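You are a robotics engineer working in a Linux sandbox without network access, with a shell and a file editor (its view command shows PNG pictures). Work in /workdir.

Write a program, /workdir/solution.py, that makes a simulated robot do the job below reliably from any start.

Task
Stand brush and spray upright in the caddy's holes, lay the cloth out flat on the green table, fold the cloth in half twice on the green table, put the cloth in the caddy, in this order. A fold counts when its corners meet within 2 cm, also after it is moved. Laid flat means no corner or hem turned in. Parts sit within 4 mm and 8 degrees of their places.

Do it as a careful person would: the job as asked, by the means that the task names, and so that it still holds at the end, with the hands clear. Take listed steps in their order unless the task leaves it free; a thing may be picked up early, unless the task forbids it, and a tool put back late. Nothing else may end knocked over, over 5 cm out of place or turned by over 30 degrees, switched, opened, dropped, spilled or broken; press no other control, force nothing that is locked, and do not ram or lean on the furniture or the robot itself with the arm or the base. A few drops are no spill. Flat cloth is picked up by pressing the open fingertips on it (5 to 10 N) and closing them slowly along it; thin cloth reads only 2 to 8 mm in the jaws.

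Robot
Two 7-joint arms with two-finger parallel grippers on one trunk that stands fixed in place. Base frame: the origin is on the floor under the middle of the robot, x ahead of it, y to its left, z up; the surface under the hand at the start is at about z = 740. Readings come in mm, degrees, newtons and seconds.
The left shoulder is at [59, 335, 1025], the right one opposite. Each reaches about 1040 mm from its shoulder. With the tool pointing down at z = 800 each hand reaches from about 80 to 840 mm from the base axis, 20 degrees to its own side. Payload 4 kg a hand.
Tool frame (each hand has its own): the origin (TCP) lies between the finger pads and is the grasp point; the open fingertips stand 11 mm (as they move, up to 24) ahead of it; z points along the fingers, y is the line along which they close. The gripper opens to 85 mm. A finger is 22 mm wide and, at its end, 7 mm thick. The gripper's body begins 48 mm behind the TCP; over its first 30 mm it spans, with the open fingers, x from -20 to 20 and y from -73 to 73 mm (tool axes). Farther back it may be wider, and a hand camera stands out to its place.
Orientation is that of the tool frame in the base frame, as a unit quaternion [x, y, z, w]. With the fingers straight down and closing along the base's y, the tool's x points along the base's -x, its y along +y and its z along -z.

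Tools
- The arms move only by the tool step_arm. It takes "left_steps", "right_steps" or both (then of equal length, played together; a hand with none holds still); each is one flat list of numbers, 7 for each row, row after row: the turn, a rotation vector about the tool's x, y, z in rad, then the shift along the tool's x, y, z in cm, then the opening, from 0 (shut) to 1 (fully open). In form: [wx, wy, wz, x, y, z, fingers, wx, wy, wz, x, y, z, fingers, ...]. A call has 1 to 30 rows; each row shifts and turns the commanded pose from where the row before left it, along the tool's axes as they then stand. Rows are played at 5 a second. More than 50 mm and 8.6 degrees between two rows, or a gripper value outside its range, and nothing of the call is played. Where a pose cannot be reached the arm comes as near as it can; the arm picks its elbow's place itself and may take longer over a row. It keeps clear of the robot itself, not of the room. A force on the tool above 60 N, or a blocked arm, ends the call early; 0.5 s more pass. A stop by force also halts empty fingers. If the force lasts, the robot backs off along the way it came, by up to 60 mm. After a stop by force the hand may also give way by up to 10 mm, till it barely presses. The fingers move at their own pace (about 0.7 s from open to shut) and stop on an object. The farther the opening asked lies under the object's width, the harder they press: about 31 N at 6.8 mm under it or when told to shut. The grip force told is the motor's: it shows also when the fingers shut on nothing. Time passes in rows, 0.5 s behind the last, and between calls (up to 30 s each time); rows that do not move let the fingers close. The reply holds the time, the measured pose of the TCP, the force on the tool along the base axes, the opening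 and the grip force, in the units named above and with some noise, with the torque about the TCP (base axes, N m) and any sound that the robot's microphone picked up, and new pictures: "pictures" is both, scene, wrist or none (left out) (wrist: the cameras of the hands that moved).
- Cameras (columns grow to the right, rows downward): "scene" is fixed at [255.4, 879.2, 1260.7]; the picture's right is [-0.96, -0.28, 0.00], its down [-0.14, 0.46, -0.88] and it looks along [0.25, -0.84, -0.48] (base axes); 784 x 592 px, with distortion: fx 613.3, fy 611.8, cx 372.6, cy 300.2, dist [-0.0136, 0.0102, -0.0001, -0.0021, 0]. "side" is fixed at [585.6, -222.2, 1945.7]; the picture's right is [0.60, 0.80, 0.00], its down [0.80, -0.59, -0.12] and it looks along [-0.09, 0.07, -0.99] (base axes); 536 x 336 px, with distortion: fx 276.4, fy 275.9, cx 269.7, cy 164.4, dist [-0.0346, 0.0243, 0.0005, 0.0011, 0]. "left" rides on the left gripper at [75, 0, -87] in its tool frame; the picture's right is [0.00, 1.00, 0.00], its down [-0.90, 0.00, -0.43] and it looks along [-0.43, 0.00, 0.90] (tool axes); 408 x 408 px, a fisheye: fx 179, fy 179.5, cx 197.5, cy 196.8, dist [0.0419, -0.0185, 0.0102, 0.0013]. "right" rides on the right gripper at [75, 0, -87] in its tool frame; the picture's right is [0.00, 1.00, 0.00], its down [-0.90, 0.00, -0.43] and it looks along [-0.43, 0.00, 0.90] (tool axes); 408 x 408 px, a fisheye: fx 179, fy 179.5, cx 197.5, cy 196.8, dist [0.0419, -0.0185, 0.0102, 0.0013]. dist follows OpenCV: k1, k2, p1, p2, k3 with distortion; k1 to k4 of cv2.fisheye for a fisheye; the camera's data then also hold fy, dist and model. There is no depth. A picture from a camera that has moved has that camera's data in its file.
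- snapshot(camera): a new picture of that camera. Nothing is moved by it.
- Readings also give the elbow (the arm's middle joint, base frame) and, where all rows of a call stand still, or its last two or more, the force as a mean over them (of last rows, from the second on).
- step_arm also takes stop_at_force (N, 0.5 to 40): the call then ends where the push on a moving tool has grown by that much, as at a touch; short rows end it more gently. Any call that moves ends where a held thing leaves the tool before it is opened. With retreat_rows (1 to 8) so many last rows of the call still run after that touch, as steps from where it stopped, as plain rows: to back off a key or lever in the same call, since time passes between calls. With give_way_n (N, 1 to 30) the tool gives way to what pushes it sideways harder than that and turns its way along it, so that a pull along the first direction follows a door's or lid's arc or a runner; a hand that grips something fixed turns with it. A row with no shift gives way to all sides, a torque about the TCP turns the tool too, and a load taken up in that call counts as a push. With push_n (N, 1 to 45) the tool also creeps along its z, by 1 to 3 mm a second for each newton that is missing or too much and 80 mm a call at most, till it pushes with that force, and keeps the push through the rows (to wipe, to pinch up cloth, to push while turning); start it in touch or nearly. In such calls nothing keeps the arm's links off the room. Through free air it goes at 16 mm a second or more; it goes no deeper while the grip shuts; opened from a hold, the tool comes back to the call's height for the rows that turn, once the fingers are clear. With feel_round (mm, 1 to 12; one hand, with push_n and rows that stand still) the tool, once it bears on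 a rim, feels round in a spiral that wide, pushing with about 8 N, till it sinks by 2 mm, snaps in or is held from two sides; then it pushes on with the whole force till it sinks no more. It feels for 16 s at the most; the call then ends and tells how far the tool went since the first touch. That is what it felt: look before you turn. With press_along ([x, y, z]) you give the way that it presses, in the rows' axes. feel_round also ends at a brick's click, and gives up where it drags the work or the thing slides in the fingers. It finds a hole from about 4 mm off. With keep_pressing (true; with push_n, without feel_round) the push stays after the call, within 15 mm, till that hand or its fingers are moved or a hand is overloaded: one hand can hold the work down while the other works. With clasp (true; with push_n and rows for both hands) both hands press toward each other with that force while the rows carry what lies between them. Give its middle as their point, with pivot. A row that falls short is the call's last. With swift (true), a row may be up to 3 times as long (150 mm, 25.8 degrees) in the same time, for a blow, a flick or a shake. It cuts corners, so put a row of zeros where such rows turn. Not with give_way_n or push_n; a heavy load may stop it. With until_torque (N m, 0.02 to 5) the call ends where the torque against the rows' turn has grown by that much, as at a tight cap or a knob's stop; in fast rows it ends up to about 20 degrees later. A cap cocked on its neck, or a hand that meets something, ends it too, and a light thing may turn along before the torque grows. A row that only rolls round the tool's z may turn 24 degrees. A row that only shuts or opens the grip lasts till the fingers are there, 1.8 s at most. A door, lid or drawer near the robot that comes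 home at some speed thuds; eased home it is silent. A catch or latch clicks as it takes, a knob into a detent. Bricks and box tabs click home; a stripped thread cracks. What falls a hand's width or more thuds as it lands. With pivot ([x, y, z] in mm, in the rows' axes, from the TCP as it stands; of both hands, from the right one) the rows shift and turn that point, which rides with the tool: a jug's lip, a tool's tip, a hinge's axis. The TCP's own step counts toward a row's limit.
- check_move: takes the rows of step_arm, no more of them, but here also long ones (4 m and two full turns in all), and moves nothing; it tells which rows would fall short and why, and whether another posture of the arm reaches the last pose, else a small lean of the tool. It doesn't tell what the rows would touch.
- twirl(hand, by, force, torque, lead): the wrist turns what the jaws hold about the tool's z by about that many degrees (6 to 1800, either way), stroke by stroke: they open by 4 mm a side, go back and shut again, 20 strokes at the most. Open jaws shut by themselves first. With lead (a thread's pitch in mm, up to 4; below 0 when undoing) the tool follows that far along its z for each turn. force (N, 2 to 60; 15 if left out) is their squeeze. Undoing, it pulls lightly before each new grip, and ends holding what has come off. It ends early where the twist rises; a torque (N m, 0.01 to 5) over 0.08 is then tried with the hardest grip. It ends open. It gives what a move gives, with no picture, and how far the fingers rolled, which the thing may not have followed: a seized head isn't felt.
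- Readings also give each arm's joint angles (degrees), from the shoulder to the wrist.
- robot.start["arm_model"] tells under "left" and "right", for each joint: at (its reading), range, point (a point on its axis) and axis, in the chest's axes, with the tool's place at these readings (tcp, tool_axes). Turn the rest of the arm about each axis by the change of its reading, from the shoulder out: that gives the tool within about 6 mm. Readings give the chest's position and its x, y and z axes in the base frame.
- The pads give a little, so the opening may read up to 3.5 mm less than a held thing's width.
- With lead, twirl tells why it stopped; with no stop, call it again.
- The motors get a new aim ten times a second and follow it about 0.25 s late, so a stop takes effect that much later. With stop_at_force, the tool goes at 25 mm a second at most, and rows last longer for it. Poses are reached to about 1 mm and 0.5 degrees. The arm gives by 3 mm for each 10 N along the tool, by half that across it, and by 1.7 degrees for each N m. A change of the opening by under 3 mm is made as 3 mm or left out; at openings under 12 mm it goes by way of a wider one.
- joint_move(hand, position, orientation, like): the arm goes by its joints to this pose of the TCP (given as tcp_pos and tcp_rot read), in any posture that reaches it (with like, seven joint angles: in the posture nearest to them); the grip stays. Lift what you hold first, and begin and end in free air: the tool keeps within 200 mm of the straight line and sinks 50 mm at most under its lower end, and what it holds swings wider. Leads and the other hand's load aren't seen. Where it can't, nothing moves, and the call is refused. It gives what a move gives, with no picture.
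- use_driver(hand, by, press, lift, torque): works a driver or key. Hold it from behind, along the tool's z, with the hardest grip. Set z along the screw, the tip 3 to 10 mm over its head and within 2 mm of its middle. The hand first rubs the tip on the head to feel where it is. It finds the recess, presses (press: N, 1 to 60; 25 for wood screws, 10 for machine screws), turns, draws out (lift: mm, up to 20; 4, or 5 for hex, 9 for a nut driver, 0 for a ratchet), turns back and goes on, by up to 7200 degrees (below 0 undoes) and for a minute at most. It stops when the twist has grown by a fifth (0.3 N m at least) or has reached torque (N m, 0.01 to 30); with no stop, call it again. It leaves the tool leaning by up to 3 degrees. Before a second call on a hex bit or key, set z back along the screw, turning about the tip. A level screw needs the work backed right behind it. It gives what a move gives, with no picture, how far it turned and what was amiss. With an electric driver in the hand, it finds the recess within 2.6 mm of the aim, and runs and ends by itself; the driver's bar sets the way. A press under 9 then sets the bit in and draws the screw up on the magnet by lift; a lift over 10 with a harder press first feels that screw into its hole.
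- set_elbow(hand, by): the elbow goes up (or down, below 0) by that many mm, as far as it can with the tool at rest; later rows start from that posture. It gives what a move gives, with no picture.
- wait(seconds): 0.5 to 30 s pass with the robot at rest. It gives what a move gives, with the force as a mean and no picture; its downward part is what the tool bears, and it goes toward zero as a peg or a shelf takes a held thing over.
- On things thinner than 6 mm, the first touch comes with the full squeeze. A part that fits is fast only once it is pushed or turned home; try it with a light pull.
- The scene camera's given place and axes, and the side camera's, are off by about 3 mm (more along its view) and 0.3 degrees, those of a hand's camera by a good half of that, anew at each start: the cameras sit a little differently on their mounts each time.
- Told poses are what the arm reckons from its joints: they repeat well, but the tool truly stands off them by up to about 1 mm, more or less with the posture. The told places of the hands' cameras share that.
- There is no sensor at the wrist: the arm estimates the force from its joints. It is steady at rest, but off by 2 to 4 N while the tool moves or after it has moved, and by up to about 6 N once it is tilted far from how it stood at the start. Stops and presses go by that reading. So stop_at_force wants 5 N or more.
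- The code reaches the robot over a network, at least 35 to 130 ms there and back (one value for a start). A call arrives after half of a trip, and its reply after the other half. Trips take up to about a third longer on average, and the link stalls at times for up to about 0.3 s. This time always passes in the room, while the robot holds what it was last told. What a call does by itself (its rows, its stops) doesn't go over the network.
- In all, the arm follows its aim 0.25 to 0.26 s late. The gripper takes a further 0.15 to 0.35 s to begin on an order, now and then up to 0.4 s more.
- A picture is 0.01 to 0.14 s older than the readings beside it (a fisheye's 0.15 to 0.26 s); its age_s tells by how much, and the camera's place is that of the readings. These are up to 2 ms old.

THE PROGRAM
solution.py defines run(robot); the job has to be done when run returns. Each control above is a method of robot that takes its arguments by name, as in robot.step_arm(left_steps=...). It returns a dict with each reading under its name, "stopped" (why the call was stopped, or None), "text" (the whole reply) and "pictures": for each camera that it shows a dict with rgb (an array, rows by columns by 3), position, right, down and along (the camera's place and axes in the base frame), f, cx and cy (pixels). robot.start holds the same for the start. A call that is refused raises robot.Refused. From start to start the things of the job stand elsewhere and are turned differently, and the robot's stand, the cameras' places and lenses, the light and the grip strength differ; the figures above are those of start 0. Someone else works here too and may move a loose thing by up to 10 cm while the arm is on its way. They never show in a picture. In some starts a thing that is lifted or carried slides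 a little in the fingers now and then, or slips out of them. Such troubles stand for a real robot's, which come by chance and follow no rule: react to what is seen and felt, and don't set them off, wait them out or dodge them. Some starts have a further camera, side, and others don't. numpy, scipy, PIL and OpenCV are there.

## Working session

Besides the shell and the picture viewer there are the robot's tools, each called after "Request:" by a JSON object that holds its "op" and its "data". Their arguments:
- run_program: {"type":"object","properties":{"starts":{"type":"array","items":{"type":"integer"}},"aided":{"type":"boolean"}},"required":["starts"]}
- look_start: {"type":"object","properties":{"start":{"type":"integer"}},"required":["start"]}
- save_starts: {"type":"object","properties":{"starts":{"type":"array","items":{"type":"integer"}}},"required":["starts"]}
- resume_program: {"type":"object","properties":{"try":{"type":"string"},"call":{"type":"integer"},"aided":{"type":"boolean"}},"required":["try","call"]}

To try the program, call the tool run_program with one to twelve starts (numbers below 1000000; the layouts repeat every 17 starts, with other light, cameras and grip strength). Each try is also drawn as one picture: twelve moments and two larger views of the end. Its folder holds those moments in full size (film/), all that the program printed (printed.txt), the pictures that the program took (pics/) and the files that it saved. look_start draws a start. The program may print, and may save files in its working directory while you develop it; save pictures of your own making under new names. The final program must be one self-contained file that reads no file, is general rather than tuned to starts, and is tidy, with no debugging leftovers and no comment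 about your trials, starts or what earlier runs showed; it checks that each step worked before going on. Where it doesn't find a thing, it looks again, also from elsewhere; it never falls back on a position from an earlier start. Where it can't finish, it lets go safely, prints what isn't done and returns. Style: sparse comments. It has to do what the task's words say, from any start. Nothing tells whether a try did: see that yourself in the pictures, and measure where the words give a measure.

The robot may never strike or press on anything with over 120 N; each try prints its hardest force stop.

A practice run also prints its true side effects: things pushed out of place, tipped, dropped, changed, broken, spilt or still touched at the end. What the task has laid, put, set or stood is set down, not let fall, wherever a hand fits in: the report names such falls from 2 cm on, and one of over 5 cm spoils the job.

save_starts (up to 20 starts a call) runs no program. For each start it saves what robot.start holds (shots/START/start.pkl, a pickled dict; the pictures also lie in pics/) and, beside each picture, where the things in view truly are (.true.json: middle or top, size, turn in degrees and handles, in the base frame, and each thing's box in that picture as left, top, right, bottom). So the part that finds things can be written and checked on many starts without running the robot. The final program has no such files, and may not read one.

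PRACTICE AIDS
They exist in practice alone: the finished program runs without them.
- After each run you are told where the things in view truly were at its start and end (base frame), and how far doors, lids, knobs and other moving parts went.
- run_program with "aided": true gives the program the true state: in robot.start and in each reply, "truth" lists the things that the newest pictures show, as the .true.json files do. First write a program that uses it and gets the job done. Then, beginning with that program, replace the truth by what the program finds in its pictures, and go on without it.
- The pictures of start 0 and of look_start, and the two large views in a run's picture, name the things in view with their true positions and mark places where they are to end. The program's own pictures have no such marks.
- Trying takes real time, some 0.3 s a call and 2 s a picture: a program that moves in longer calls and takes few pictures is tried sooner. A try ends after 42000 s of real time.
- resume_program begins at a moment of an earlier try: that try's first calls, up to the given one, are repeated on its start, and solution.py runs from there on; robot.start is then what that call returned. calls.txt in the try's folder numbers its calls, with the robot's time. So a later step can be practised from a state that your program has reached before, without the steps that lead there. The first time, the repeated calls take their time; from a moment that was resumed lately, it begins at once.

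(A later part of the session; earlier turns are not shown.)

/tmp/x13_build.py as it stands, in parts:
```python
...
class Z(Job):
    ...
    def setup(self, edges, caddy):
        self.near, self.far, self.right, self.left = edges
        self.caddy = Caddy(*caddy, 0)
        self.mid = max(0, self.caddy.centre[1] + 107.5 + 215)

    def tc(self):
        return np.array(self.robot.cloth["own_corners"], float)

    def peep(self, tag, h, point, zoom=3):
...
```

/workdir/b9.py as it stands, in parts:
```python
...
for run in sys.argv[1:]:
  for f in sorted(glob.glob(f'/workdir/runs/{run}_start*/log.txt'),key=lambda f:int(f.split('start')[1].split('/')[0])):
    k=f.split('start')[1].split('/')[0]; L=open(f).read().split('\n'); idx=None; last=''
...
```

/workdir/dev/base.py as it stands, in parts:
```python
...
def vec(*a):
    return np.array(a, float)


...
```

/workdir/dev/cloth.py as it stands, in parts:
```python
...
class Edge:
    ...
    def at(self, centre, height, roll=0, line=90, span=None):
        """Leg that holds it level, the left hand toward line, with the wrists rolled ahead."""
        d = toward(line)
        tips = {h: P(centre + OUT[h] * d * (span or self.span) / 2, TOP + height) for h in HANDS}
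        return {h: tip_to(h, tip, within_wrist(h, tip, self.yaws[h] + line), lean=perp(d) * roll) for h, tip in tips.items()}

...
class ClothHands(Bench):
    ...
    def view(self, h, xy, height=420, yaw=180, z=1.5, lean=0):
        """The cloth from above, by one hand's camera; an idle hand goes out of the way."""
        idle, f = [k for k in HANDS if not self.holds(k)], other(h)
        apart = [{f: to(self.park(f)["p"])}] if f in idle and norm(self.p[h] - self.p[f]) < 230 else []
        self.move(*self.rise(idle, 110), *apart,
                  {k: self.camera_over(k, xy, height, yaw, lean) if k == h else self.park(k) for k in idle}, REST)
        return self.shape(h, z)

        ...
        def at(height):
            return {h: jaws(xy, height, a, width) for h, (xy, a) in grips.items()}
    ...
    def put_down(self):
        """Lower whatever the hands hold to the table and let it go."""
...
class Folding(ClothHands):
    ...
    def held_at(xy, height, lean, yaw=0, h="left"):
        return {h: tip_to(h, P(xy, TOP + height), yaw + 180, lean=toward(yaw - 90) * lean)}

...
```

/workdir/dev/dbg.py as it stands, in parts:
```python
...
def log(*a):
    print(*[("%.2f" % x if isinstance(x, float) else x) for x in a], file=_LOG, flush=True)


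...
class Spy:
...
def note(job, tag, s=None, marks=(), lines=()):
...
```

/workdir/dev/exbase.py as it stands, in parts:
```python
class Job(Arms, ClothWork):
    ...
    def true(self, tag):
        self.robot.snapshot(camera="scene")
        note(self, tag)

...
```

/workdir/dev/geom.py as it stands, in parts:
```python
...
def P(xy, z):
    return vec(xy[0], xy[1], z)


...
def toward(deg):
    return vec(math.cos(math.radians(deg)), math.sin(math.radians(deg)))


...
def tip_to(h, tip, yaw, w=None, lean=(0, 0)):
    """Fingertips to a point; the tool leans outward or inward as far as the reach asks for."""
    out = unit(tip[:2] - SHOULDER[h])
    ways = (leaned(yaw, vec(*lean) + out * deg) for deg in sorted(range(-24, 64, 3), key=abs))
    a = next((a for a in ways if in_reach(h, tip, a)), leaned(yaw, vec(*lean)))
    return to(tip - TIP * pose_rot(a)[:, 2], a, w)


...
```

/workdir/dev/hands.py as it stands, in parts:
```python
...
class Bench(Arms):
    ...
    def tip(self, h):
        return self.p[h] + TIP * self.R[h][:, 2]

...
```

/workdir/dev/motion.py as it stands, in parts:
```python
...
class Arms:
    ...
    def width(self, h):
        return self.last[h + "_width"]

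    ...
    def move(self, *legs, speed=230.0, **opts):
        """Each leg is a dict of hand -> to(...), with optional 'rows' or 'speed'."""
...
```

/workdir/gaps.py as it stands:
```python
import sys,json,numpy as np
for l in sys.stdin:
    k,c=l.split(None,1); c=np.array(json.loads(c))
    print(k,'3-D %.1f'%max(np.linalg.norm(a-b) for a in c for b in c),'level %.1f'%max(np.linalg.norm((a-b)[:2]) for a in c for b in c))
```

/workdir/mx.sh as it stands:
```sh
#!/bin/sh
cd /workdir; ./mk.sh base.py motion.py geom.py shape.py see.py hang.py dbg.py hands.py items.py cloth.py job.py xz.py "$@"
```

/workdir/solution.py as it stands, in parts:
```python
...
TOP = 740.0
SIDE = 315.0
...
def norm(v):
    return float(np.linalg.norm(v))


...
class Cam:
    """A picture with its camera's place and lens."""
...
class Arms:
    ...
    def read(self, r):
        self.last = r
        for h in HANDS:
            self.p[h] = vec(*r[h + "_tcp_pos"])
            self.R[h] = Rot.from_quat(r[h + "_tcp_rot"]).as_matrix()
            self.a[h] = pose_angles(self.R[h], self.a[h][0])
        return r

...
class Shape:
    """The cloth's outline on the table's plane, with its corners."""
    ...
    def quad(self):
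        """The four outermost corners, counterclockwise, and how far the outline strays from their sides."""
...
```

```bash
cd /workdir; python3 gaps.py <<'EOF'
165 [[275.0, -242.0, 753.0], [277.0, -245.0, 745.0], [269.0, -245.0, 745.0], [276.0, -239.0, 748.0]]
166 [[327.0, -292.0, 745.0], [332.0, -293.0, 747.0], [326.0, -291.0, 750.0], [328.0, -295.0, 751.0]]
167 [[275.0, -293.0, 746.0], [274.0, -292.0, 748.0], [275.0, -293.0, 750.0], [277.0, -291.0, 745.0]]
168 [[271.0, -196.0, 745.0], [276.0, -197.0, 755.0], [271.0, -195.0, 752.0], [276.0, -195.0, 751.0]]
169 [[325.0, -298.0, 755.0], [330.0, -297.0, 745.0], [322.0, -296.0, 745.0], [326.0, -294.0, 752.0]]
170 [[272.0, -247.0, 746.0], [277.0, -246.0, 752.0], [274.0, -248.0, 753.0], [277.0, -248.0, 745.0]]
171 [[312.0, -208.0, 749.0], [322.0, -204.0, 745.0], [318.0, -210.0, 756.0], [325.0, -201.0, 753.0]]
172 [[275.0, -247.0, 746.0], [279.0, -248.0, 748.0], [275.0, -249.0, 752.0], [278.0, -250.0, 745.0]]
173 [[330.0, -242.0, 755.0], [342.0, -247.0, 754.0], [332.0, -242.0, 745.0], [339.0, -242.0, 758.0]]
174 [[320.0, -245.0, 753.0], [318.0, -244.0, 746.0], [314.0, -247.0, 746.0], [320.0, -245.0, 751.0]]
175 [[273.0, -343.0, 745.0], [281.0, -346.0, 755.0], [277.0, -340.0, 748.0], [280.0, -346.0, 746.0]]
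176 [[276.0, -246.0, 745.0], [280.0, -247.0, 759.0], [274.0, -243.0, 752.0], [282.0, -246.0, 749.0]]
EOF
for s in $(seq 165 176); do echo "$s printed: $(cat runs/067_start$s/printed.txt | tr '\n' ' ')"; done; cat plan.py; ls runs/067_start173/pics | grep png | tail -14
```

```text
165 3-D 10.4 level 9.2
166 3-D 7.0 level 6.3
167 3-D 5.7 level 3.2
168 3-D 11.2 level 5.4
169 3-D 11.2 level 8.1
170 3-D 8.5 level 5.1
171 3-D 15.3 level 14.8
172 3-D 7.7 level 4.2
173 3-D 14.8 level 13.0
174 3-D 9.4 level 6.3
175 3-D 13.2 level 8.5
176 3-D 14.6 level 8.5
165 printed: 
166 printed: 
167 printed: 
168 printed: 
169 printed: 
170 printed: 
171 printed: 
172 printed: 
173 printed: 
174 printed: 
175 printed: 
176 printed: 
import sys,json,glob,os
exec(open('/workdir/dev/old/r063/solution.py').read())
from PIL import Image
def load(f):
    d=json.load(open(f[:-4]+'.json')); d['rgb']=np.array(Image.open(f).convert('RGB')); return Cam(d)
if __name__=='__main__':
    d=sys.argv[1]; lo=int(sys.argv[2]); hi=int(sys.argv[3]) if len(sys.argv)>3 else 9999; ims=[]
    for f in sorted(glob.glob(f'/workdir/runs/{d}/pics/*_left.png')+glob.glob(f'/workdir/runs/{d}/pics/*_right.png')):
        n=int(os.path.basename(f)[:3])
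        if not lo<=n<=hi: continue
        cam=load(f)
        if cam.p[2]<1050 or abs(cam.R[2,2]+0.902)>0.02: continue
        s=Shape(cam,(120,950,-560,560),TOP+3)
        if not s.area or norm(s.centre-cam.p[:2])>190: continue
        c,stray=s.quad(); sides=np.linalg.norm(c-np.roll(c,1,0),axis=1); skew=abs(norm(c[0]-c[2])-norm(c[1]-c[3]))
        print(n,'A%.3f st%.0f sk%.0f'%(s.area/SIDE**2,stray,skew),sides.round(),s.centre.round())
        k=(s.centre-s.origin).astype(int); im=cv2.copyMakeBorder(np.clip(s.image*1.15,0,255).astype(np.uint8),200,200,200,200,0)[k[0]:k[0]+400,k[1]:k[1]+400][::-1,::-1,::-1].copy()
        cv2.putText(im,os.path.basename(f)[:-4],(3,15),0,0.5,(0,0,0),1); ims.append(im)
    cols=4 if len(ims)<=12 else 6
    while len(ims)%cols: ims.append(ims[0]*0)
    m=np.vstack([np.hstack(ims[i:i+cols]) for i in range(0,len(ims),cols)])
    cv2.imwrite('/tmp/m.png',m if cols==4 else cv2.resize(m,None,fx=0.7,fy=0.7,interpolation=cv2.INTER_AREA))
199_left.png
209_left.png
210_right.png
212_left.png
219_left.png
229_left.png
230_right.png
232_left.png
240_left.png
248_right.png
252_right.png
253_right.png
254_right.png
255_right.png
```

View /workdir/runs/067_start173/film.png

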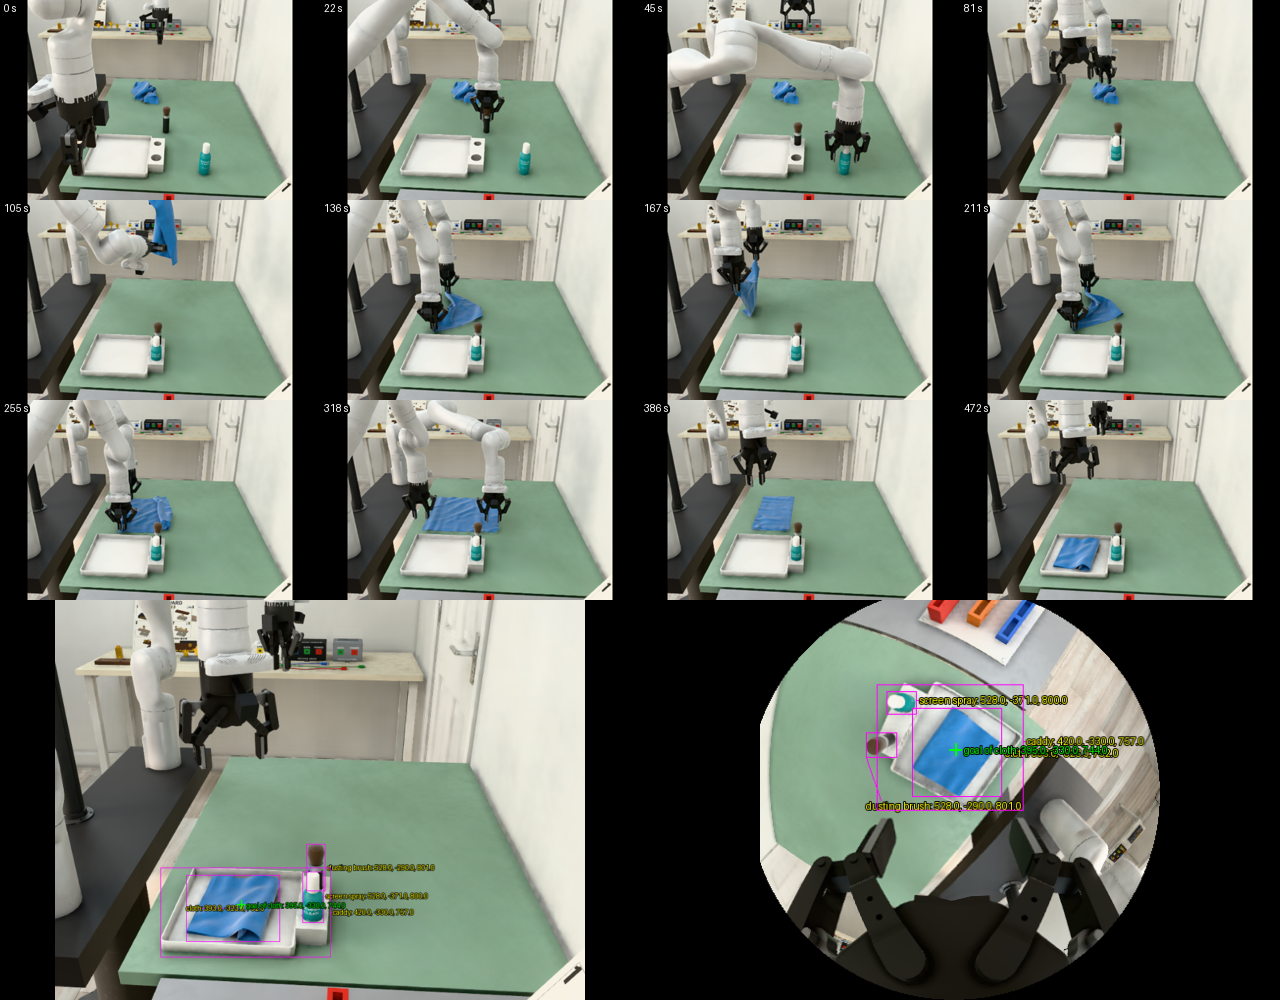

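```bash
cd /workdir; cat > ends.py <<'EOF'
import sys,json,glob,os
exec(open('/workdir/dev/old/r067/solution.py').read())
from PIL import Image
def load(f):
    d=json.load(open(f[:-4]+'.json')); d['rgb']=np.array(Image.open(f).convert('RGB')); return Cam(d)
ims=[]
for run in sys.argv[1:]:
  for d in sorted(glob.glob(f'/workdir/runs/{run}_start*')):
    for f in sorted(glob.glob(d+'/pics/*_right.png'))[::-1]:
        cam=load(f)
        if cam.p[2]<1050 or abs(cam.R[2,2]+0.902)>0.02: continue
        s=Shape(cam,(120,950,-560,560),TOP+10)
        if not s.area or norm(s.centre-cam.p[:2])>120: continue
        c,stray=s.quad(); sides=np.linalg.norm(c-np.roll(c,1,0),axis=1)
        print(d[-12:],os.path.basename(f),'A%.3f st%.0f'%(s.area/SIDE**2,stray),np.sort(sides).round(),s.centre.round())
        k=(s.centre-s.origin).astype(int); im=cv2.copyMakeBorder(np.clip(s.image*1.15,0,255).astype(np.uint8),200,200,200,200,0)[k[0]+60:k[0]+380,k[1]+60:k[1]+340][::-1,::-1,::-1].copy()
        cv2.putText(im,d[-3:],(3,15),0,0.5,(0,0,255),2); ims.append(im); break
while len(ims)%4: ims.append(ims[0]*0)
cv2.imwrite('/tmp/m.png',np.vstack([np.hstack(ims[i:i+4]) for i in range(0,len(ims),4)]))
EOF
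python3 ends.py 063; python3 ends.py 067
```

```text
063_start153 314_right.png A0.252 st3 [152. 158. 159. 159.] [ 348. -328.]
063_start154 217_right.png A0.248 st2 [153. 154. 159. 161.] [ 395. -275.]
063_start155 261_right.png A0.244 st2 [153. 154. 157. 158.] [ 348. -318.]
063_start156 407_right.png A0.249 st2 [155. 156. 157. 158.] [ 398. -326.]
063_start157 190_right.png A0.249 st3 [155. 156. 157. 163.] [ 399. -325.]
063_start158 196_right.png A0.245 st3 [155. 155. 157. 159.] [ 347. -430.]
063_start159 238_right.png A0.254 st8 [156. 157. 158. 167.] [ 344. -325.]
063_start160 206_right.png A0.254 st3 [156. 156. 161. 162.] [ 406. -324.]
063_start161 259_right.png A0.244 st4 [151. 154. 158. 159.] [ 349. -324.]
063_start162 217_right.png A0.248 st3 [153. 155. 160. 162.] [ 344. -327.]
063_start163 315_right.png A0.248 st7 [148. 157. 162. 163.] [ 343. -315.]
063_start164 415_right.png A0.232 st4 [132. 155. 156. 161.] [ 444. -380.]
067_start165 195_right.png A0.244 st3 [154. 154. 158. 160.] [ 343. -322.]
067_start166 219_right.png A0.219 st4 [116. 155. 156. 163.] [ 387. -381.]
067_start167 222_right.png A0.243 st3 [150. 155. 156. 163.] [ 346. -372.]
067_start168 219_right.png A0.236 st2 [150. 153. 154. 157.] [ 343. -275.]
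067_start169 185_right.png A0.245 st3 [153. 155. 157. 163.] [ 393. -378.]
067_start170 207_right.png A0.241 st2 [152. 154. 155. 160.] [ 345. -327.]
067_start171 416_right.png A0.244 st7 [154. 156. 156. 162.] [ 392. -284.]
067_start172 189_right.png A0.245 st2 [152. 155. 156. 163.] [ 347. -330.]
067_start173 255_right.png A0.208 st4 [126. 131. 159. 164.] [ 389. -322.]
067_start174 234_right.png A0.241 st2 [152. 155. 156. 161.] [ 390. -326.]
067_start175 191_right.png A0.233 st7 [127. 157. 158. 161.] [ 335. -433.]
067_start176 283_right.png A0.256 st3 [154. 159. 160. 161.] [ 349. -326.]
```

View /tmp/m.png

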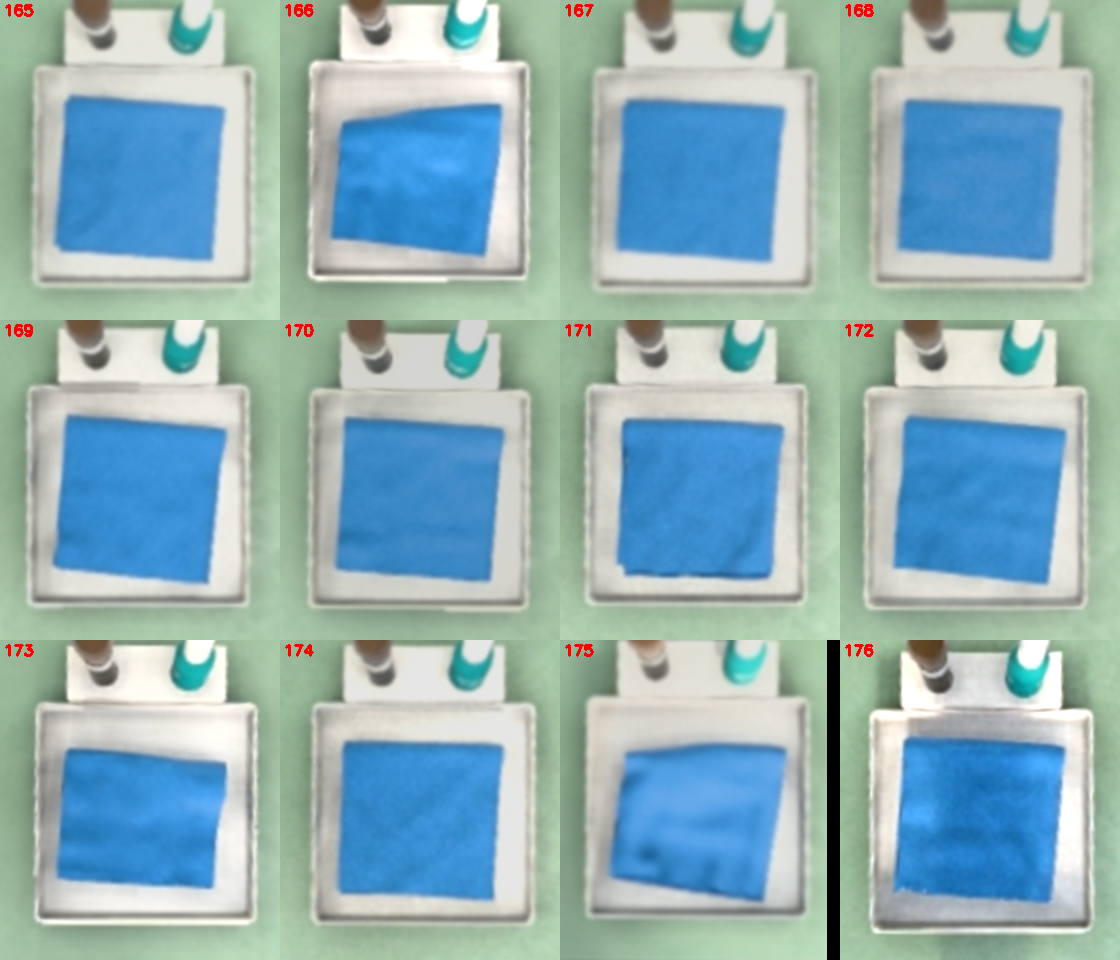

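```bash
cd /workdir; tail -32 runs/067_start166/calls.txt; ls runs/067_start166/pics | grep png | tail -9; echo; tail -32 runs/067_start173/calls.txt | tr '\n' ';'; echo; tail -32 runs/067_start175/calls.txt | tr '\n' ';'
```

```text
154 339.1 s step_arm
155 343.2 s step_arm
156 344.2 s step_arm
157 346.3 s step_arm
158 348.5 s step_arm
159 351.3 s step_arm
160 351.4 s snapshot
161 351.6 s snapshot
162 353.7 s step_arm
163 353.8 s snapshot
164 355.0 s step_arm
165 355.8 s step_arm
166 356.8 s step_arm
167 360.2 s step_arm
168 361.2 s step_arm
169 364.8 s step_arm
170 364.9 s snapshot
171 369.4 s step_arm
172 371.0 s step_arm
173 377.4 s step_arm
174 378.8 s step_arm
175 381.8 s step_arm
176 384.3 s step_arm
177 384.4 s snapshot
178 390.2 s step_arm
179 392.4 s step_arm
180 396.4 s step_arm
181 396.5 s snapshot
182 396.8 s snapshot
183 396.9 s snapshot
184 397.0 s snapshot
185 399.2 s step_arm
193_left.png
194_right.png
196_left.png
204_left.png
212_right.png
216_right.png
217_right.png
218_right.png
219_right.png

188 412.5 s step_arm;189 416.7 s step_arm;190 417.6 s step_arm;191 419.5 s step_arm;192 421.7 s step_arm;193 424.4 s step_arm;194 424.5 s snapshot;195 424.8 s snapshot;196 426.7 s step_arm;197 426.8 s snapshot;198 428.0 s step_arm;199 428.7 s step_arm;200 429.7 s step_arm;201 433.0 s step_arm;202 434.1 s step_arm;203 437.6 s step_arm;204 437.7 s snapshot;205 442.2 s step_arm;206 443.7 s step_arm;207 449.9 s step_arm;208 452.4 s step_arm;209 455.4 s step_arm;210 458.1 s step_arm;211 458.1 s snapshot;212 463.7 s step_arm;213 465.8 s step_arm;214 469.6 s step_arm;215 469.6 s snapshot;216 469.9 s snapshot;217 470.0 s snapshot;218 470.1 s snapshot;219 472.3 s step_arm;
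128 256.0 s step_arm;129 260.2 s step_arm;130 261.3 s step_arm;131 263.0 s step_arm;132 265.1 s step_arm;133 267.9 s step_arm;134 268.0 s snapshot;135 268.2 s snapshot;136 270.2 s step_arm;137 270.2 s snapshot;138 271.4 s step_arm;139 272.1 s step_arm;140 273.1 s step_arm;141 276.6 s step_arm;142 277.6 s step_arm;143 281.1 s step_arm;144 281.2 s snapshot;145 285.8 s step_arm;146 287.3 s step_arm;147 293.7 s step_arm;148 295.6 s step_arm;149 298.6 s step_arm;150 301.9 s step_arm;151 301.9 s snapshot;152 308.0 s step_arm;153 310.3 s step_arm;154 314.4 s step_arm;155 314.5 s snapshot;156 314.6 s snapshot;157 314.7 s snapshot;158 314.8 s snapshot;159 317.1 s step_arm;
```

```bash
cd /workdir; python3 - <<'EOF'
import glob
for d in sorted(glob.glob('runs/067_start*')+glob.glob('runs/063_start*')):
    c=[l.split() for l in open(d+'/calls.txt') if l[0].isdigit()]
    t=[float(x[1]) for x in c]; k=[x[3] for x in c]
    snaps=[i for i in range(len(c)) if k[i]=='snapshot']
    i=snaps[-6]
    print(d[5:], 'from call',c[i][0], ' '.join(('%.1f'%(t[j]-t[j-1]))+{'snapshot':'s','step_arm':'','joint_move':'j'}.get(k[j],'?') for j in range(i+1,len(c))))
EOF
```

```text
063_start153 from call 257 4.5 1.6 1.5 2.9 3.1 0.1s 5.4 3.3 3.5 2.4j 3.3 0.1s 0.3s 0.1s 0.0s 2.4
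063_start154 from call 167 4.5 1.5 6.4 1.4 3.0 3.1 0.0s 6.4 2.6 3.8 0.0s 0.4s 0.1s 0.1s 2.2
063_start155 from call 208 4.6 1.5 1.7 3.0 2.7 0.0s 5.5 2.3 3.7 0.1s 0.3s 0.1s 0.1s 2.2
063_start156 from call 347 4.5 1.5 2.2 3.0 2.5 0.1s 5.7 2.4 3.8 0.1s 0.3s 0.1s 0.2s 2.2
063_start157 from call 143 4.5 1.6 1.9 3.0 3.2 0.1s 6.5 2.2 3.8 0.2s 0.3s 0.2s 0.1s 2.3
063_start158 from call 150 4.5 1.7 6.4 3.1 3.3 0.1s 6.3 2.1 4.2 0.2s 0.3s 0.3s 0.1s 2.5
063_start159 from call 185 4.6 1.6 6.6 1.4 3.0 2.6 0.1s 5.4 2.4 3.6 2.4j 3.4 0.1s 0.3s 0.2s 0.1s 2.4
063_start160 from call 159 4.5 1.5 1.9 3.1 3.1 0.0s 6.4 2.2 3.7 0.1s 0.2s 0.3s 0.4s 2.3
063_start161 from call 205 4.5 1.6 1.7 3.0 3.3 0.1s 6.4 2.9 3.5 3.2j 3.4 0.0s 0.4s 0.1s 0.1s 2.3
063_start162 from call 167 4.5 1.6 2.0 3.1 3.3 0.1s 6.5 2.4 3.3 2.5j 3.4 0.1s 0.4s 0.1s 0.2s 2.2
063_start163 from call 257 4.6 1.7 1.8 3.2 2.7 0.1s 5.5 2.5 3.5 2.5j 3.5 0.1s 0.4s 0.3s 0.2s 2.3
063_start164 from call 354 4.5 1.6 1.9 3.0 3.2 0.1s 6.4 2.3 4.0 0.1s 0.4s 0.1s 0.2s 2.2
067_start165 from call 145 4.6 1.5 6.2 1.5 3.7 3.1 0.1s 6.2 2.3 3.5 2.4j 3.3 0.1s 0.2s 0.2s 0.0s 2.2
067_start166 from call 170 4.5 1.6 6.4 1.4 3.0 2.5 0.1s 5.8 2.2 4.0 0.1s 0.3s 0.1s 0.1s 2.2
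067_start167 from call 174 4.5 1.6 1.6 3.0 3.3 0.1s 6.3 2.2 4.0 0.1s 0.3s 0.1s 0.1s 2.3
067_start168 from call 167 4.4 1.8 6.3 2.0 3.0 3.3 0.0s 6.2 2.4 3.5 2.3j 3.4 0.0s 0.3s 0.1s 0.1s 2.2
067_start169 from call 142 4.5 1.5 1.6 2.9 3.1 0.1s 5.5 3.1 3.9 0.1s 0.2s 0.1s 0.1s 2.2
067_start170 from call 157 4.5 1.7 6.4 1.4 3.0 2.7 0.1s 5.5 2.4 3.5 2.5j 3.4 0.1s 0.4s 0.2s 0.2s 2.4
067_start171 from call 354 4.4 1.6 6.3 1.4 3.1 3.1 0.1s 6.3 2.4 3.8 0.0s 0.3s 0.1s 0.1s 2.2
067_start172 from call 143 4.3 1.6 1.5 3.1 2.6 0.0s 5.4 2.2 3.5 2.3j 3.4 0.0s 0.3s 0.1s 0.1s 2.3
067_start173 from call 204 4.5 1.5 6.2 2.5 3.0 2.7 0.0s 5.6 2.1 3.8 0.0s 0.3s 0.1s 0.1s 2.2
067_start174 from call 184 4.5 1.5 6.2 1.4 3.1 3.1 0.1s 6.4 2.4 3.8 0.2s 0.3s 0.1s 0.1s 2.3
067_start175 from call 144 4.6 1.5 6.4 1.9 3.0 3.3 0.0s 6.1 2.3 4.1 0.1s 0.1s 0.1s 0.1s 2.3
067_start176 from call 226 4.4 1.6 6.4 3.1 2.7 0.1s 5.6 2.1 3.6 2.5j 3.4 0.1s 0.3s 0.1s 0.1s 2.3
```

```bash
cd /workdir; cat > dev/x21.py <<'EOF'


def show(job, tag, cam="scene", pic=True):
    if pic:
        job.peep(tag, cam, job.tip("left") + (0, 0, -50), 2.2)
    c = job.tc()
    log("   peek", tag, "gap %.0f" % max(norm(a - b) for a in c for b in c), (c - job.tip("left")).round().astype(int).tolist(), "tip", job.tip("left"), "w", job.width("left"),
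        "open", job.robot.cloth["lies_open"], "top", job.robot.cloth["top_z"])


TABLE = (585, -90)
PATH = ((-10, -128, 185, 40), (-10, -126, 160, 40), (-10, -88, 149, 38), (-13, -40, 128, 36), (-20, 5, 90, 36), (-29, 40, 48, 38), (-36, 58, 22, 40))
SPEED = 140


def run(robot):
    robot = Spy(robot)
    job = Z(robot)
    x, y = TABLE
    job.setup((x - 350, x + 345, y - 440, y + 440), (x - 190, y - 290))
    job.edge = vec(430, job.tip("left")[1] - 6.5)
    job.w["left"] = 0
    job.move(*[job.held_at(job.edge - (0, y), *pose) for y, *pose in ((12, 60, 45), (70, 150, 25), (120, 190, 20))], speed=150)
    job.move(job.held_at(job.caddy.at(0, 200), 190, 30))
    show(job, "hung")
    job.move(*[job.held_at(job.caddy.at(ahead, left), *pose, job.caddy.yaw) for ahead, left, *pose in PATH], speed=SPEED)
    show(job, "in")
    job.put_down()
    show(job, "free")
    s = job.view("right", job.caddy.centre, z=10)
    note(job, "end", s)
    c = s.quad()[0]
    log("   sides", np.linalg.norm(c - np.roll(c, 1, 0), axis=1).round(), (c - job.caddy.centre).round().tolist())
EOF
./mx.sh x21.py; grep -n "def holds" -A3 dev/hands.py; grep -n "class Spy" -A40 dev/dbg.py | head -70
```

```text
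ok
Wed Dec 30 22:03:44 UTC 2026
16:    def holds(self, h):
17-        return self.w[h] == 0 and self.width(h) > 0.5
18-
19-    def on_table(self, xy, margin=0):
28:class Spy:
29-    def __init__(self, robot):
30-        self._r, self.start, self.Refused = robot, robot.start, robot.Refused
31-        self.n, self.t, self.things = 0, 0, {}
32-        self.learn(robot.start)
33-
34-    def learn(self, r):
35-        for t in (r.get("truth") or []):
36-            if "centre" in t or t["name"] != "caddy":
37-                self.things[t["name"]] = t
38-        self.cloth = self.things.get("cloth")
39-
40-    def __getattr__(self, name):
41-        f = getattr(self._r, name)
42-
43-        def call(**k):
44-            r = f(**k)
45-            self.n += 1
46-            self.t = r.get("time", self.t)
47-            if name == "snapshot":
48-                self.learn(r)
49-            elif name != "check_move":
50-                extra = [l for l in r["text"].split("\n") if not l.startswith(("left_", "right_", "chest", "time")) and "joints allow" not in l]
51-                hs = [h for h in HANDS if h + "_steps" in k or k.get("hand") == h]
52-                log(f"  #{self.n} t={self.t}", {a: b for a, b in k.items() if not a.endswith("steps")} or "",
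53-                    *[f"| {h[0]} {r[h+'_tcp_pos']} F{r[h+'_force']} w{r[h+'_width']} g{r[h+'_grasp_force']} j{[round(j) for j in r[h+'_joint angles']]}" for h in hs], *[e[:220] for e in extra])
54-            return r
55-        return call
56-
57-
58-def peek(job, tag, cam="scene"):
59-    job.robot.snapshot(camera=cam)
60-    t = job.robot.cloth
61-    if t:
62-        log("   peek", tag, job.robot.n, [[round(x, 1) for x in c] for c in t["own_corners"]], "top", t["top_z"], "tip", job.tip("right"))
63-
64-
65-def note(job, tag, s=None, marks=(), lines=()):
66-    rb = job.robot
67-    t = rb.cloth
68-    _N[0] += 1
```

Request:
{"op": "resume_program", "data": {"try": "067_start166", "call": 174, "aided": true}}

```text
start 166: the program ran to its end; ended at 398 s after 9 calls; force stops 0; side effects: none; picture: runs/068_start166/film.png
truly, at the start (base frame, mm): dusting brush middle [662.0, -247.0, 797.0], turned 139.0 degrees; screen spray middle [769.0, -431.0, 796.0], turned -50.0 degrees; cloth middle [489.0, 192.0, 760.0], its own corners [[577.0, 162.0, 741.0], [493.0, 193.0, 741.0], [431.0, 148.0, 741.0], [575.0, 160.0, 743.0]], 18% lying open; green table top [585.0, -90.0, 740.0], turned -90.0 degrees; caddy top [395.0, -380.0, 744.0], turned -90.0 degrees; caddy middle [420.0, -380.0, 757.0], turned -90.0 degrees
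truly, at the end (base frame, mm): dusting brush middle [528.0, -339.0, 801.0], turned 139.0 degrees; screen spray middle [528.0, -420.0, 800.0], turned 7.0 degrees; cloth middle [382.0, -377.0, 750.0], its own corners [[315.0, -295.0, 745.0], [320.0, -296.0, 747.0], [314.0, -294.0, 750.0], [317.0, -298.0, 752.0]], 24% lying open; green table top [585.0, -90.0, 740.0], turned -90.0 degrees; caddy top [395.0, -380.0, 744.0], turned -90.0 degrees; caddy middle [420.0, -380.0, 757.0], turned -90.0 degrees
```

```bash
cd /workdir; d=$(ls -d runs/*start166 | tail -1); echo $d; ls $d; grep -n "peek\|sides\|==" $d/log.txt; cp $d/tiles.png /tmp/t.png; python3 final.py >/dev/null
```

```text
runs/068_start166
01_end.png
calls.txt
film
film.png
log.txt
pics
printed.txt
solution.py
tiles.png
3:   peek hung gap 19 [[-44, 20, 12], [-42, 10, 13], [-47, 4, 21], [-43, 3, 20]] tip [ 396.7 -179.2  929.3] w 4.00 open 0.09 top 950.00
5:   peek in gap 16 [[-45, 18, 7], [-42, 14, 9], [-47, 11, 18], [-43, 7, 19]] tip [ 359.1 -322.5  761.7] w 4.00 open 0.23 top 781.00
7:   peek free gap 8 [[-43, -7, -59], [-38, -8, -57], [-44, -6, -54], [-41, -10, -52]] tip [ 358.1 -288.3  803.9] w 26.00 open 0.24 top 767.00
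9:== 01 end call=9 t=398.2 real=3784 true [[315, -295, 745], [320, -296, 747], [314, -294, 750], [317, -298, 752]] top 767.0 open 0.24
11:   sides [157. 155. 162. 130.] [[-93.0, -70.0], [62.0, -84.0], [51.0, 78.0], [-79.0, 86.0]]
```

View /tmp/t.png

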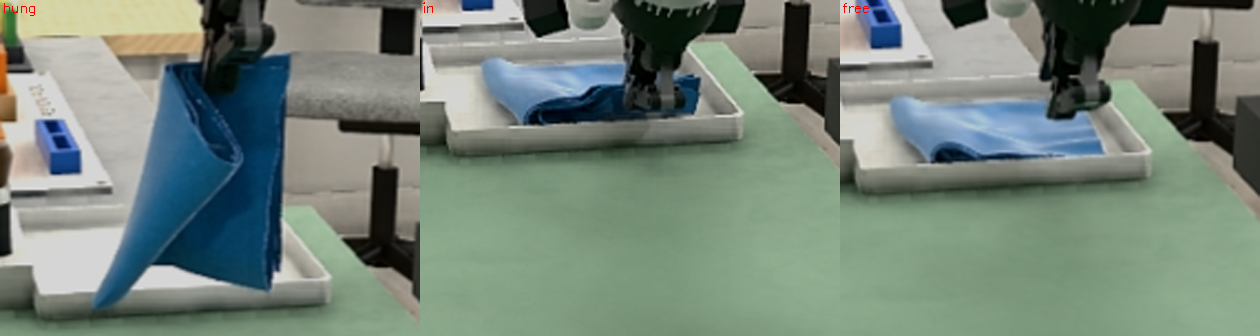

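```bash
cd /workdir; cat > dev/x22.py <<'EOF'


def show(job, tag, cam="scene", point=None):
    job.peep(tag, cam, job.tip("left") + (20, 0, -30) if point is None else point, 2.4)
    c = job.tc()
    log("   peek", tag, "gap %.0f" % max(norm(a - b) for a in c for b in c), "tip", job.tip("left"), "w", job.width("left"),
        "open", job.robot.cloth["lies_open"], "top", job.robot.cloth["top_z"], "mid", job.robot.cloth["centre"])


TABLE = (585, -90)
LEFT, HIGH, LEAN = (-128, -126, -88, -40, 5, 40, 58), (185, 160, 149, 128, 90, 48, 22), (40, 40, 38, 36, 36, 38, 40)
SOME, MUCH, ZERO = (-10, -10, -10, -13, -20, -29, -36), (0, 0, 2, 5, 5, -24, -42), (0,) * 7
VARIANTS = [
    ("slow", dict(ahead=SOME, speed=45)),
    ("much", dict(ahead=MUCH)),
    ("upright", dict(ahead=SOME, lean=(40, 40, 25, 10, 0, 0, 10))),
    ("roll", dict(ahead=SOME, roll=(0, 0, 5, 15, 25, 25, 0))),
    ("yaw", dict(ahead=SOME, yaw=(0, 0, 5, 12, 20, 20, 6))),
    ("flat", dict(ahead=SOME, lean=(40, 40, 45, 55, 60, 55, 40))),
    ("control", dict(ahead=(-27,) * 7)),
]


def legs(job, ahead, left=LEFT, high=HIGH, lean=LEAN, yaw=ZERO, roll=ZERO, speed=140):
    return [{"left": tip_to("left", P(job.caddy.at(a, l), TOP + z), y + 180, lean=toward(y - 90) * e + toward(y) * r), "speed": speed}
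            for a, l, z, e, y, r in zip(ahead, left, high, lean, yaw, roll)]


def run(robot):
    robot = Spy(robot)
    job = Z(robot)
    x, y = TABLE
    job.setup((x - 350, x + 345, y - 440, y + 440), (x - 190, y - 290))
    job.edge = vec(430, job.tip("left")[1] - 6.5)
    job.w["left"] = 0
    job.move(*[job.held_at(job.edge - (0, y), *pose) for y, *pose in ((12, 60, 45), (70, 150, 25), (120, 190, 20))], speed=150)
    job.move(job.held_at(job.caddy.at(0, 200), 190, 30))
    for tag, v in VARIANTS:
        path = legs(job, **v)
        job.move({**path[0], "speed": 140}, *path[1:])
        show(job, tag)
        show(job, tag, "right", P(job.caddy.centre, TOP + 10)) if tag == "none" else job.peep(tag, "right", P(job.caddy.centre, TOP + 10), 2.4)
        if tag != VARIANTS[-1][0]:
            job.move(job.held_at(job.caddy.at(-27, 20), 110, 35), job.held_at(job.caddy.at(-27, -40), 190, 35))
            show(job, "again")
    job.put_down()
    show(job, "free")
EOF
./mx.sh x22.py; python3 - <<'EOF'
import json,glob
f=glob.glob('/workdir/shots/*/pics/*.true.json')[:1] or glob.glob('/workdir/shots/*/*.true.json')[:1]
d=json.load(open(f[0])); 
for t in (d if isinstance(d,list) else d.get('things',d)):
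    if t['name']=='cloth': print(t)
EOF
```

```text
ok
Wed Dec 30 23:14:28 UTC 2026
{'name': 'cloth', 'centre': [442.0, 191.0, 757.0], 'corners': [[368.0, 296.0, 752.0], [439.0, 91.0, 744.0], [510.0, 79.0, 742.0], [444.0, 287.0, 758.0]], 'top_z': 799.0, 'own_corners': [[510.0, 79.0, 742.0], [457.0, 149.0, 741.0], [359.0, 208.0, 741.0], [352.0, 239.0, 741.0]], 'lies_open': 0.23, 'box': [173, 141, 240, 174]}
```

Request:
{"op": "resume_program", "data": {"try": "067_start166", "call": 174, "aided": true}}

```text
start 166: the program ran to its end; ended at 440 s after 38 calls; force stops 0; side effects: none; picture: runs/069_start166/film.png
truly, at the start (base frame, mm): dusting brush middle [662.0, -247.0, 797.0], turned 139.0 degrees; screen spray middle [769.0, -431.0, 796.0], turned -50.0 degrees; cloth middle [489.0, 192.0, 760.0], its own corners [[577.0, 162.0, 741.0], [493.0, 193.0, 741.0], [431.0, 148.0, 741.0], [575.0, 160.0, 743.0]], 18% lying open; green table top [585.0, -90.0, 740.0], turned -90.0 degrees; caddy top [395.0, -380.0, 744.0], turned -90.0 degrees; caddy middle [420.0, -380.0, 757.0], turned -90.0 degrees
truly, at the end (base frame, mm): dusting brush middle [528.0, -339.0, 801.0], turned 139.0 degrees; screen spray middle [528.0, -420.0, 800.0], turned 7.0 degrees; cloth middle [391.0, -377.0, 749.0], its own corners [[325.0, -293.0, 745.0], [330.0, -294.0, 747.0], [324.0, -292.0, 750.0], [327.0, -296.0, 752.0]], 25% lying open; green table top [585.0, -90.0, 740.0], turned -90.0 degrees; caddy top [395.0, -380.0, 744.0], turned -90.0 degrees; caddy middle [420.0, -380.0, 757.0], turned -90.0 degrees; fake review tile middle [475.0, -879.0, 789.0], turned -90.0 degrees; spam tile middle [550.0, -848.0, 811.0], turned -90.0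 degrees
```

```bash
cd /workdir; d=$(ls -d runs/*start166 | tail -1); echo $d; cat $d/printed.txt; grep -n "peek\|sides\|==\|stopped" $d/log.txt; cp $d/tiles.png /tmp/t.png; python3 final.py >/dev/null
```

```text
runs/069_start166
5:   peek slow gap 16 tip [ 358.2 -323.   762.3] w 4.00 open 0.23 top 782.00 mid [381.0, -379.0, 752.0]
7:   peek again gap 19 tip [ 368.5 -420.3  929.7] w 4.00 open 0.10 top 950.00 mid [382.0, -427.0, 866.0]
9:   peek much gap 13 tip [ 351.2 -321.8  762.9] w 4.00 open 0.23 top 782.00 mid [381.0, -375.0, 751.0]
11:   peek again gap 19 tip [ 367.5 -419.9  928.6] w 4.00 open 0.09 top 949.00 mid [381.0, -422.0, 865.0]
13:   peek upright gap 17 tip [ 359.8 -321.7  763.5] w 4.40 open 0.22 top 784.00 mid [388.0, -370.0, 752.0]
15:   peek again gap 19 tip [ 367.2 -419.8  929.8] w 4.00 open 0.08 top 950.00 mid [380.0, -423.0, 866.0]
17:   peek roll gap 14 tip [ 358.5 -322.5  762. ] w 4.00 open 0.23 top 782.00 mid [391.0, -373.0, 752.0]
19:   peek again gap 18 tip [ 368.5 -419.7  929.5] w 4.00 open 0.09 top 949.00 mid [382.0, -423.0, 865.0]
21:   peek yaw gap 15 tip [ 360.  -322.   763.1] w 4.00 open 0.24 top 782.00 mid [395.0, -371.0, 752.0]
23:   peek again gap 18 tip [ 368.  -419.5  929.1] w 4.00 open 0.09 top 949.00 mid [381.0, -423.0, 865.0]
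25:   peek flat gap 16 tip [ 359.3 -322.5  762.1] w 4.00 open 0.24 top 782.00 mid [385.0, -378.0, 751.0]
27:   peek again gap 18 tip [ 367.6 -419.7  930.5] w 4.00 open 0.09 top 950.00 mid [381.0, -423.0, 866.0]
29:   peek control gap 16 tip [ 367.5 -322.   762.3] w 4.00 open 0.24 top 782.00 mid [391.0, -378.0, 752.0]
31:   peek free gap 8 tip [ 368.1 -286.6  804. ] w 26.00 open 0.25 top 766.00 mid [391.0, -377.0, 749.0]
```

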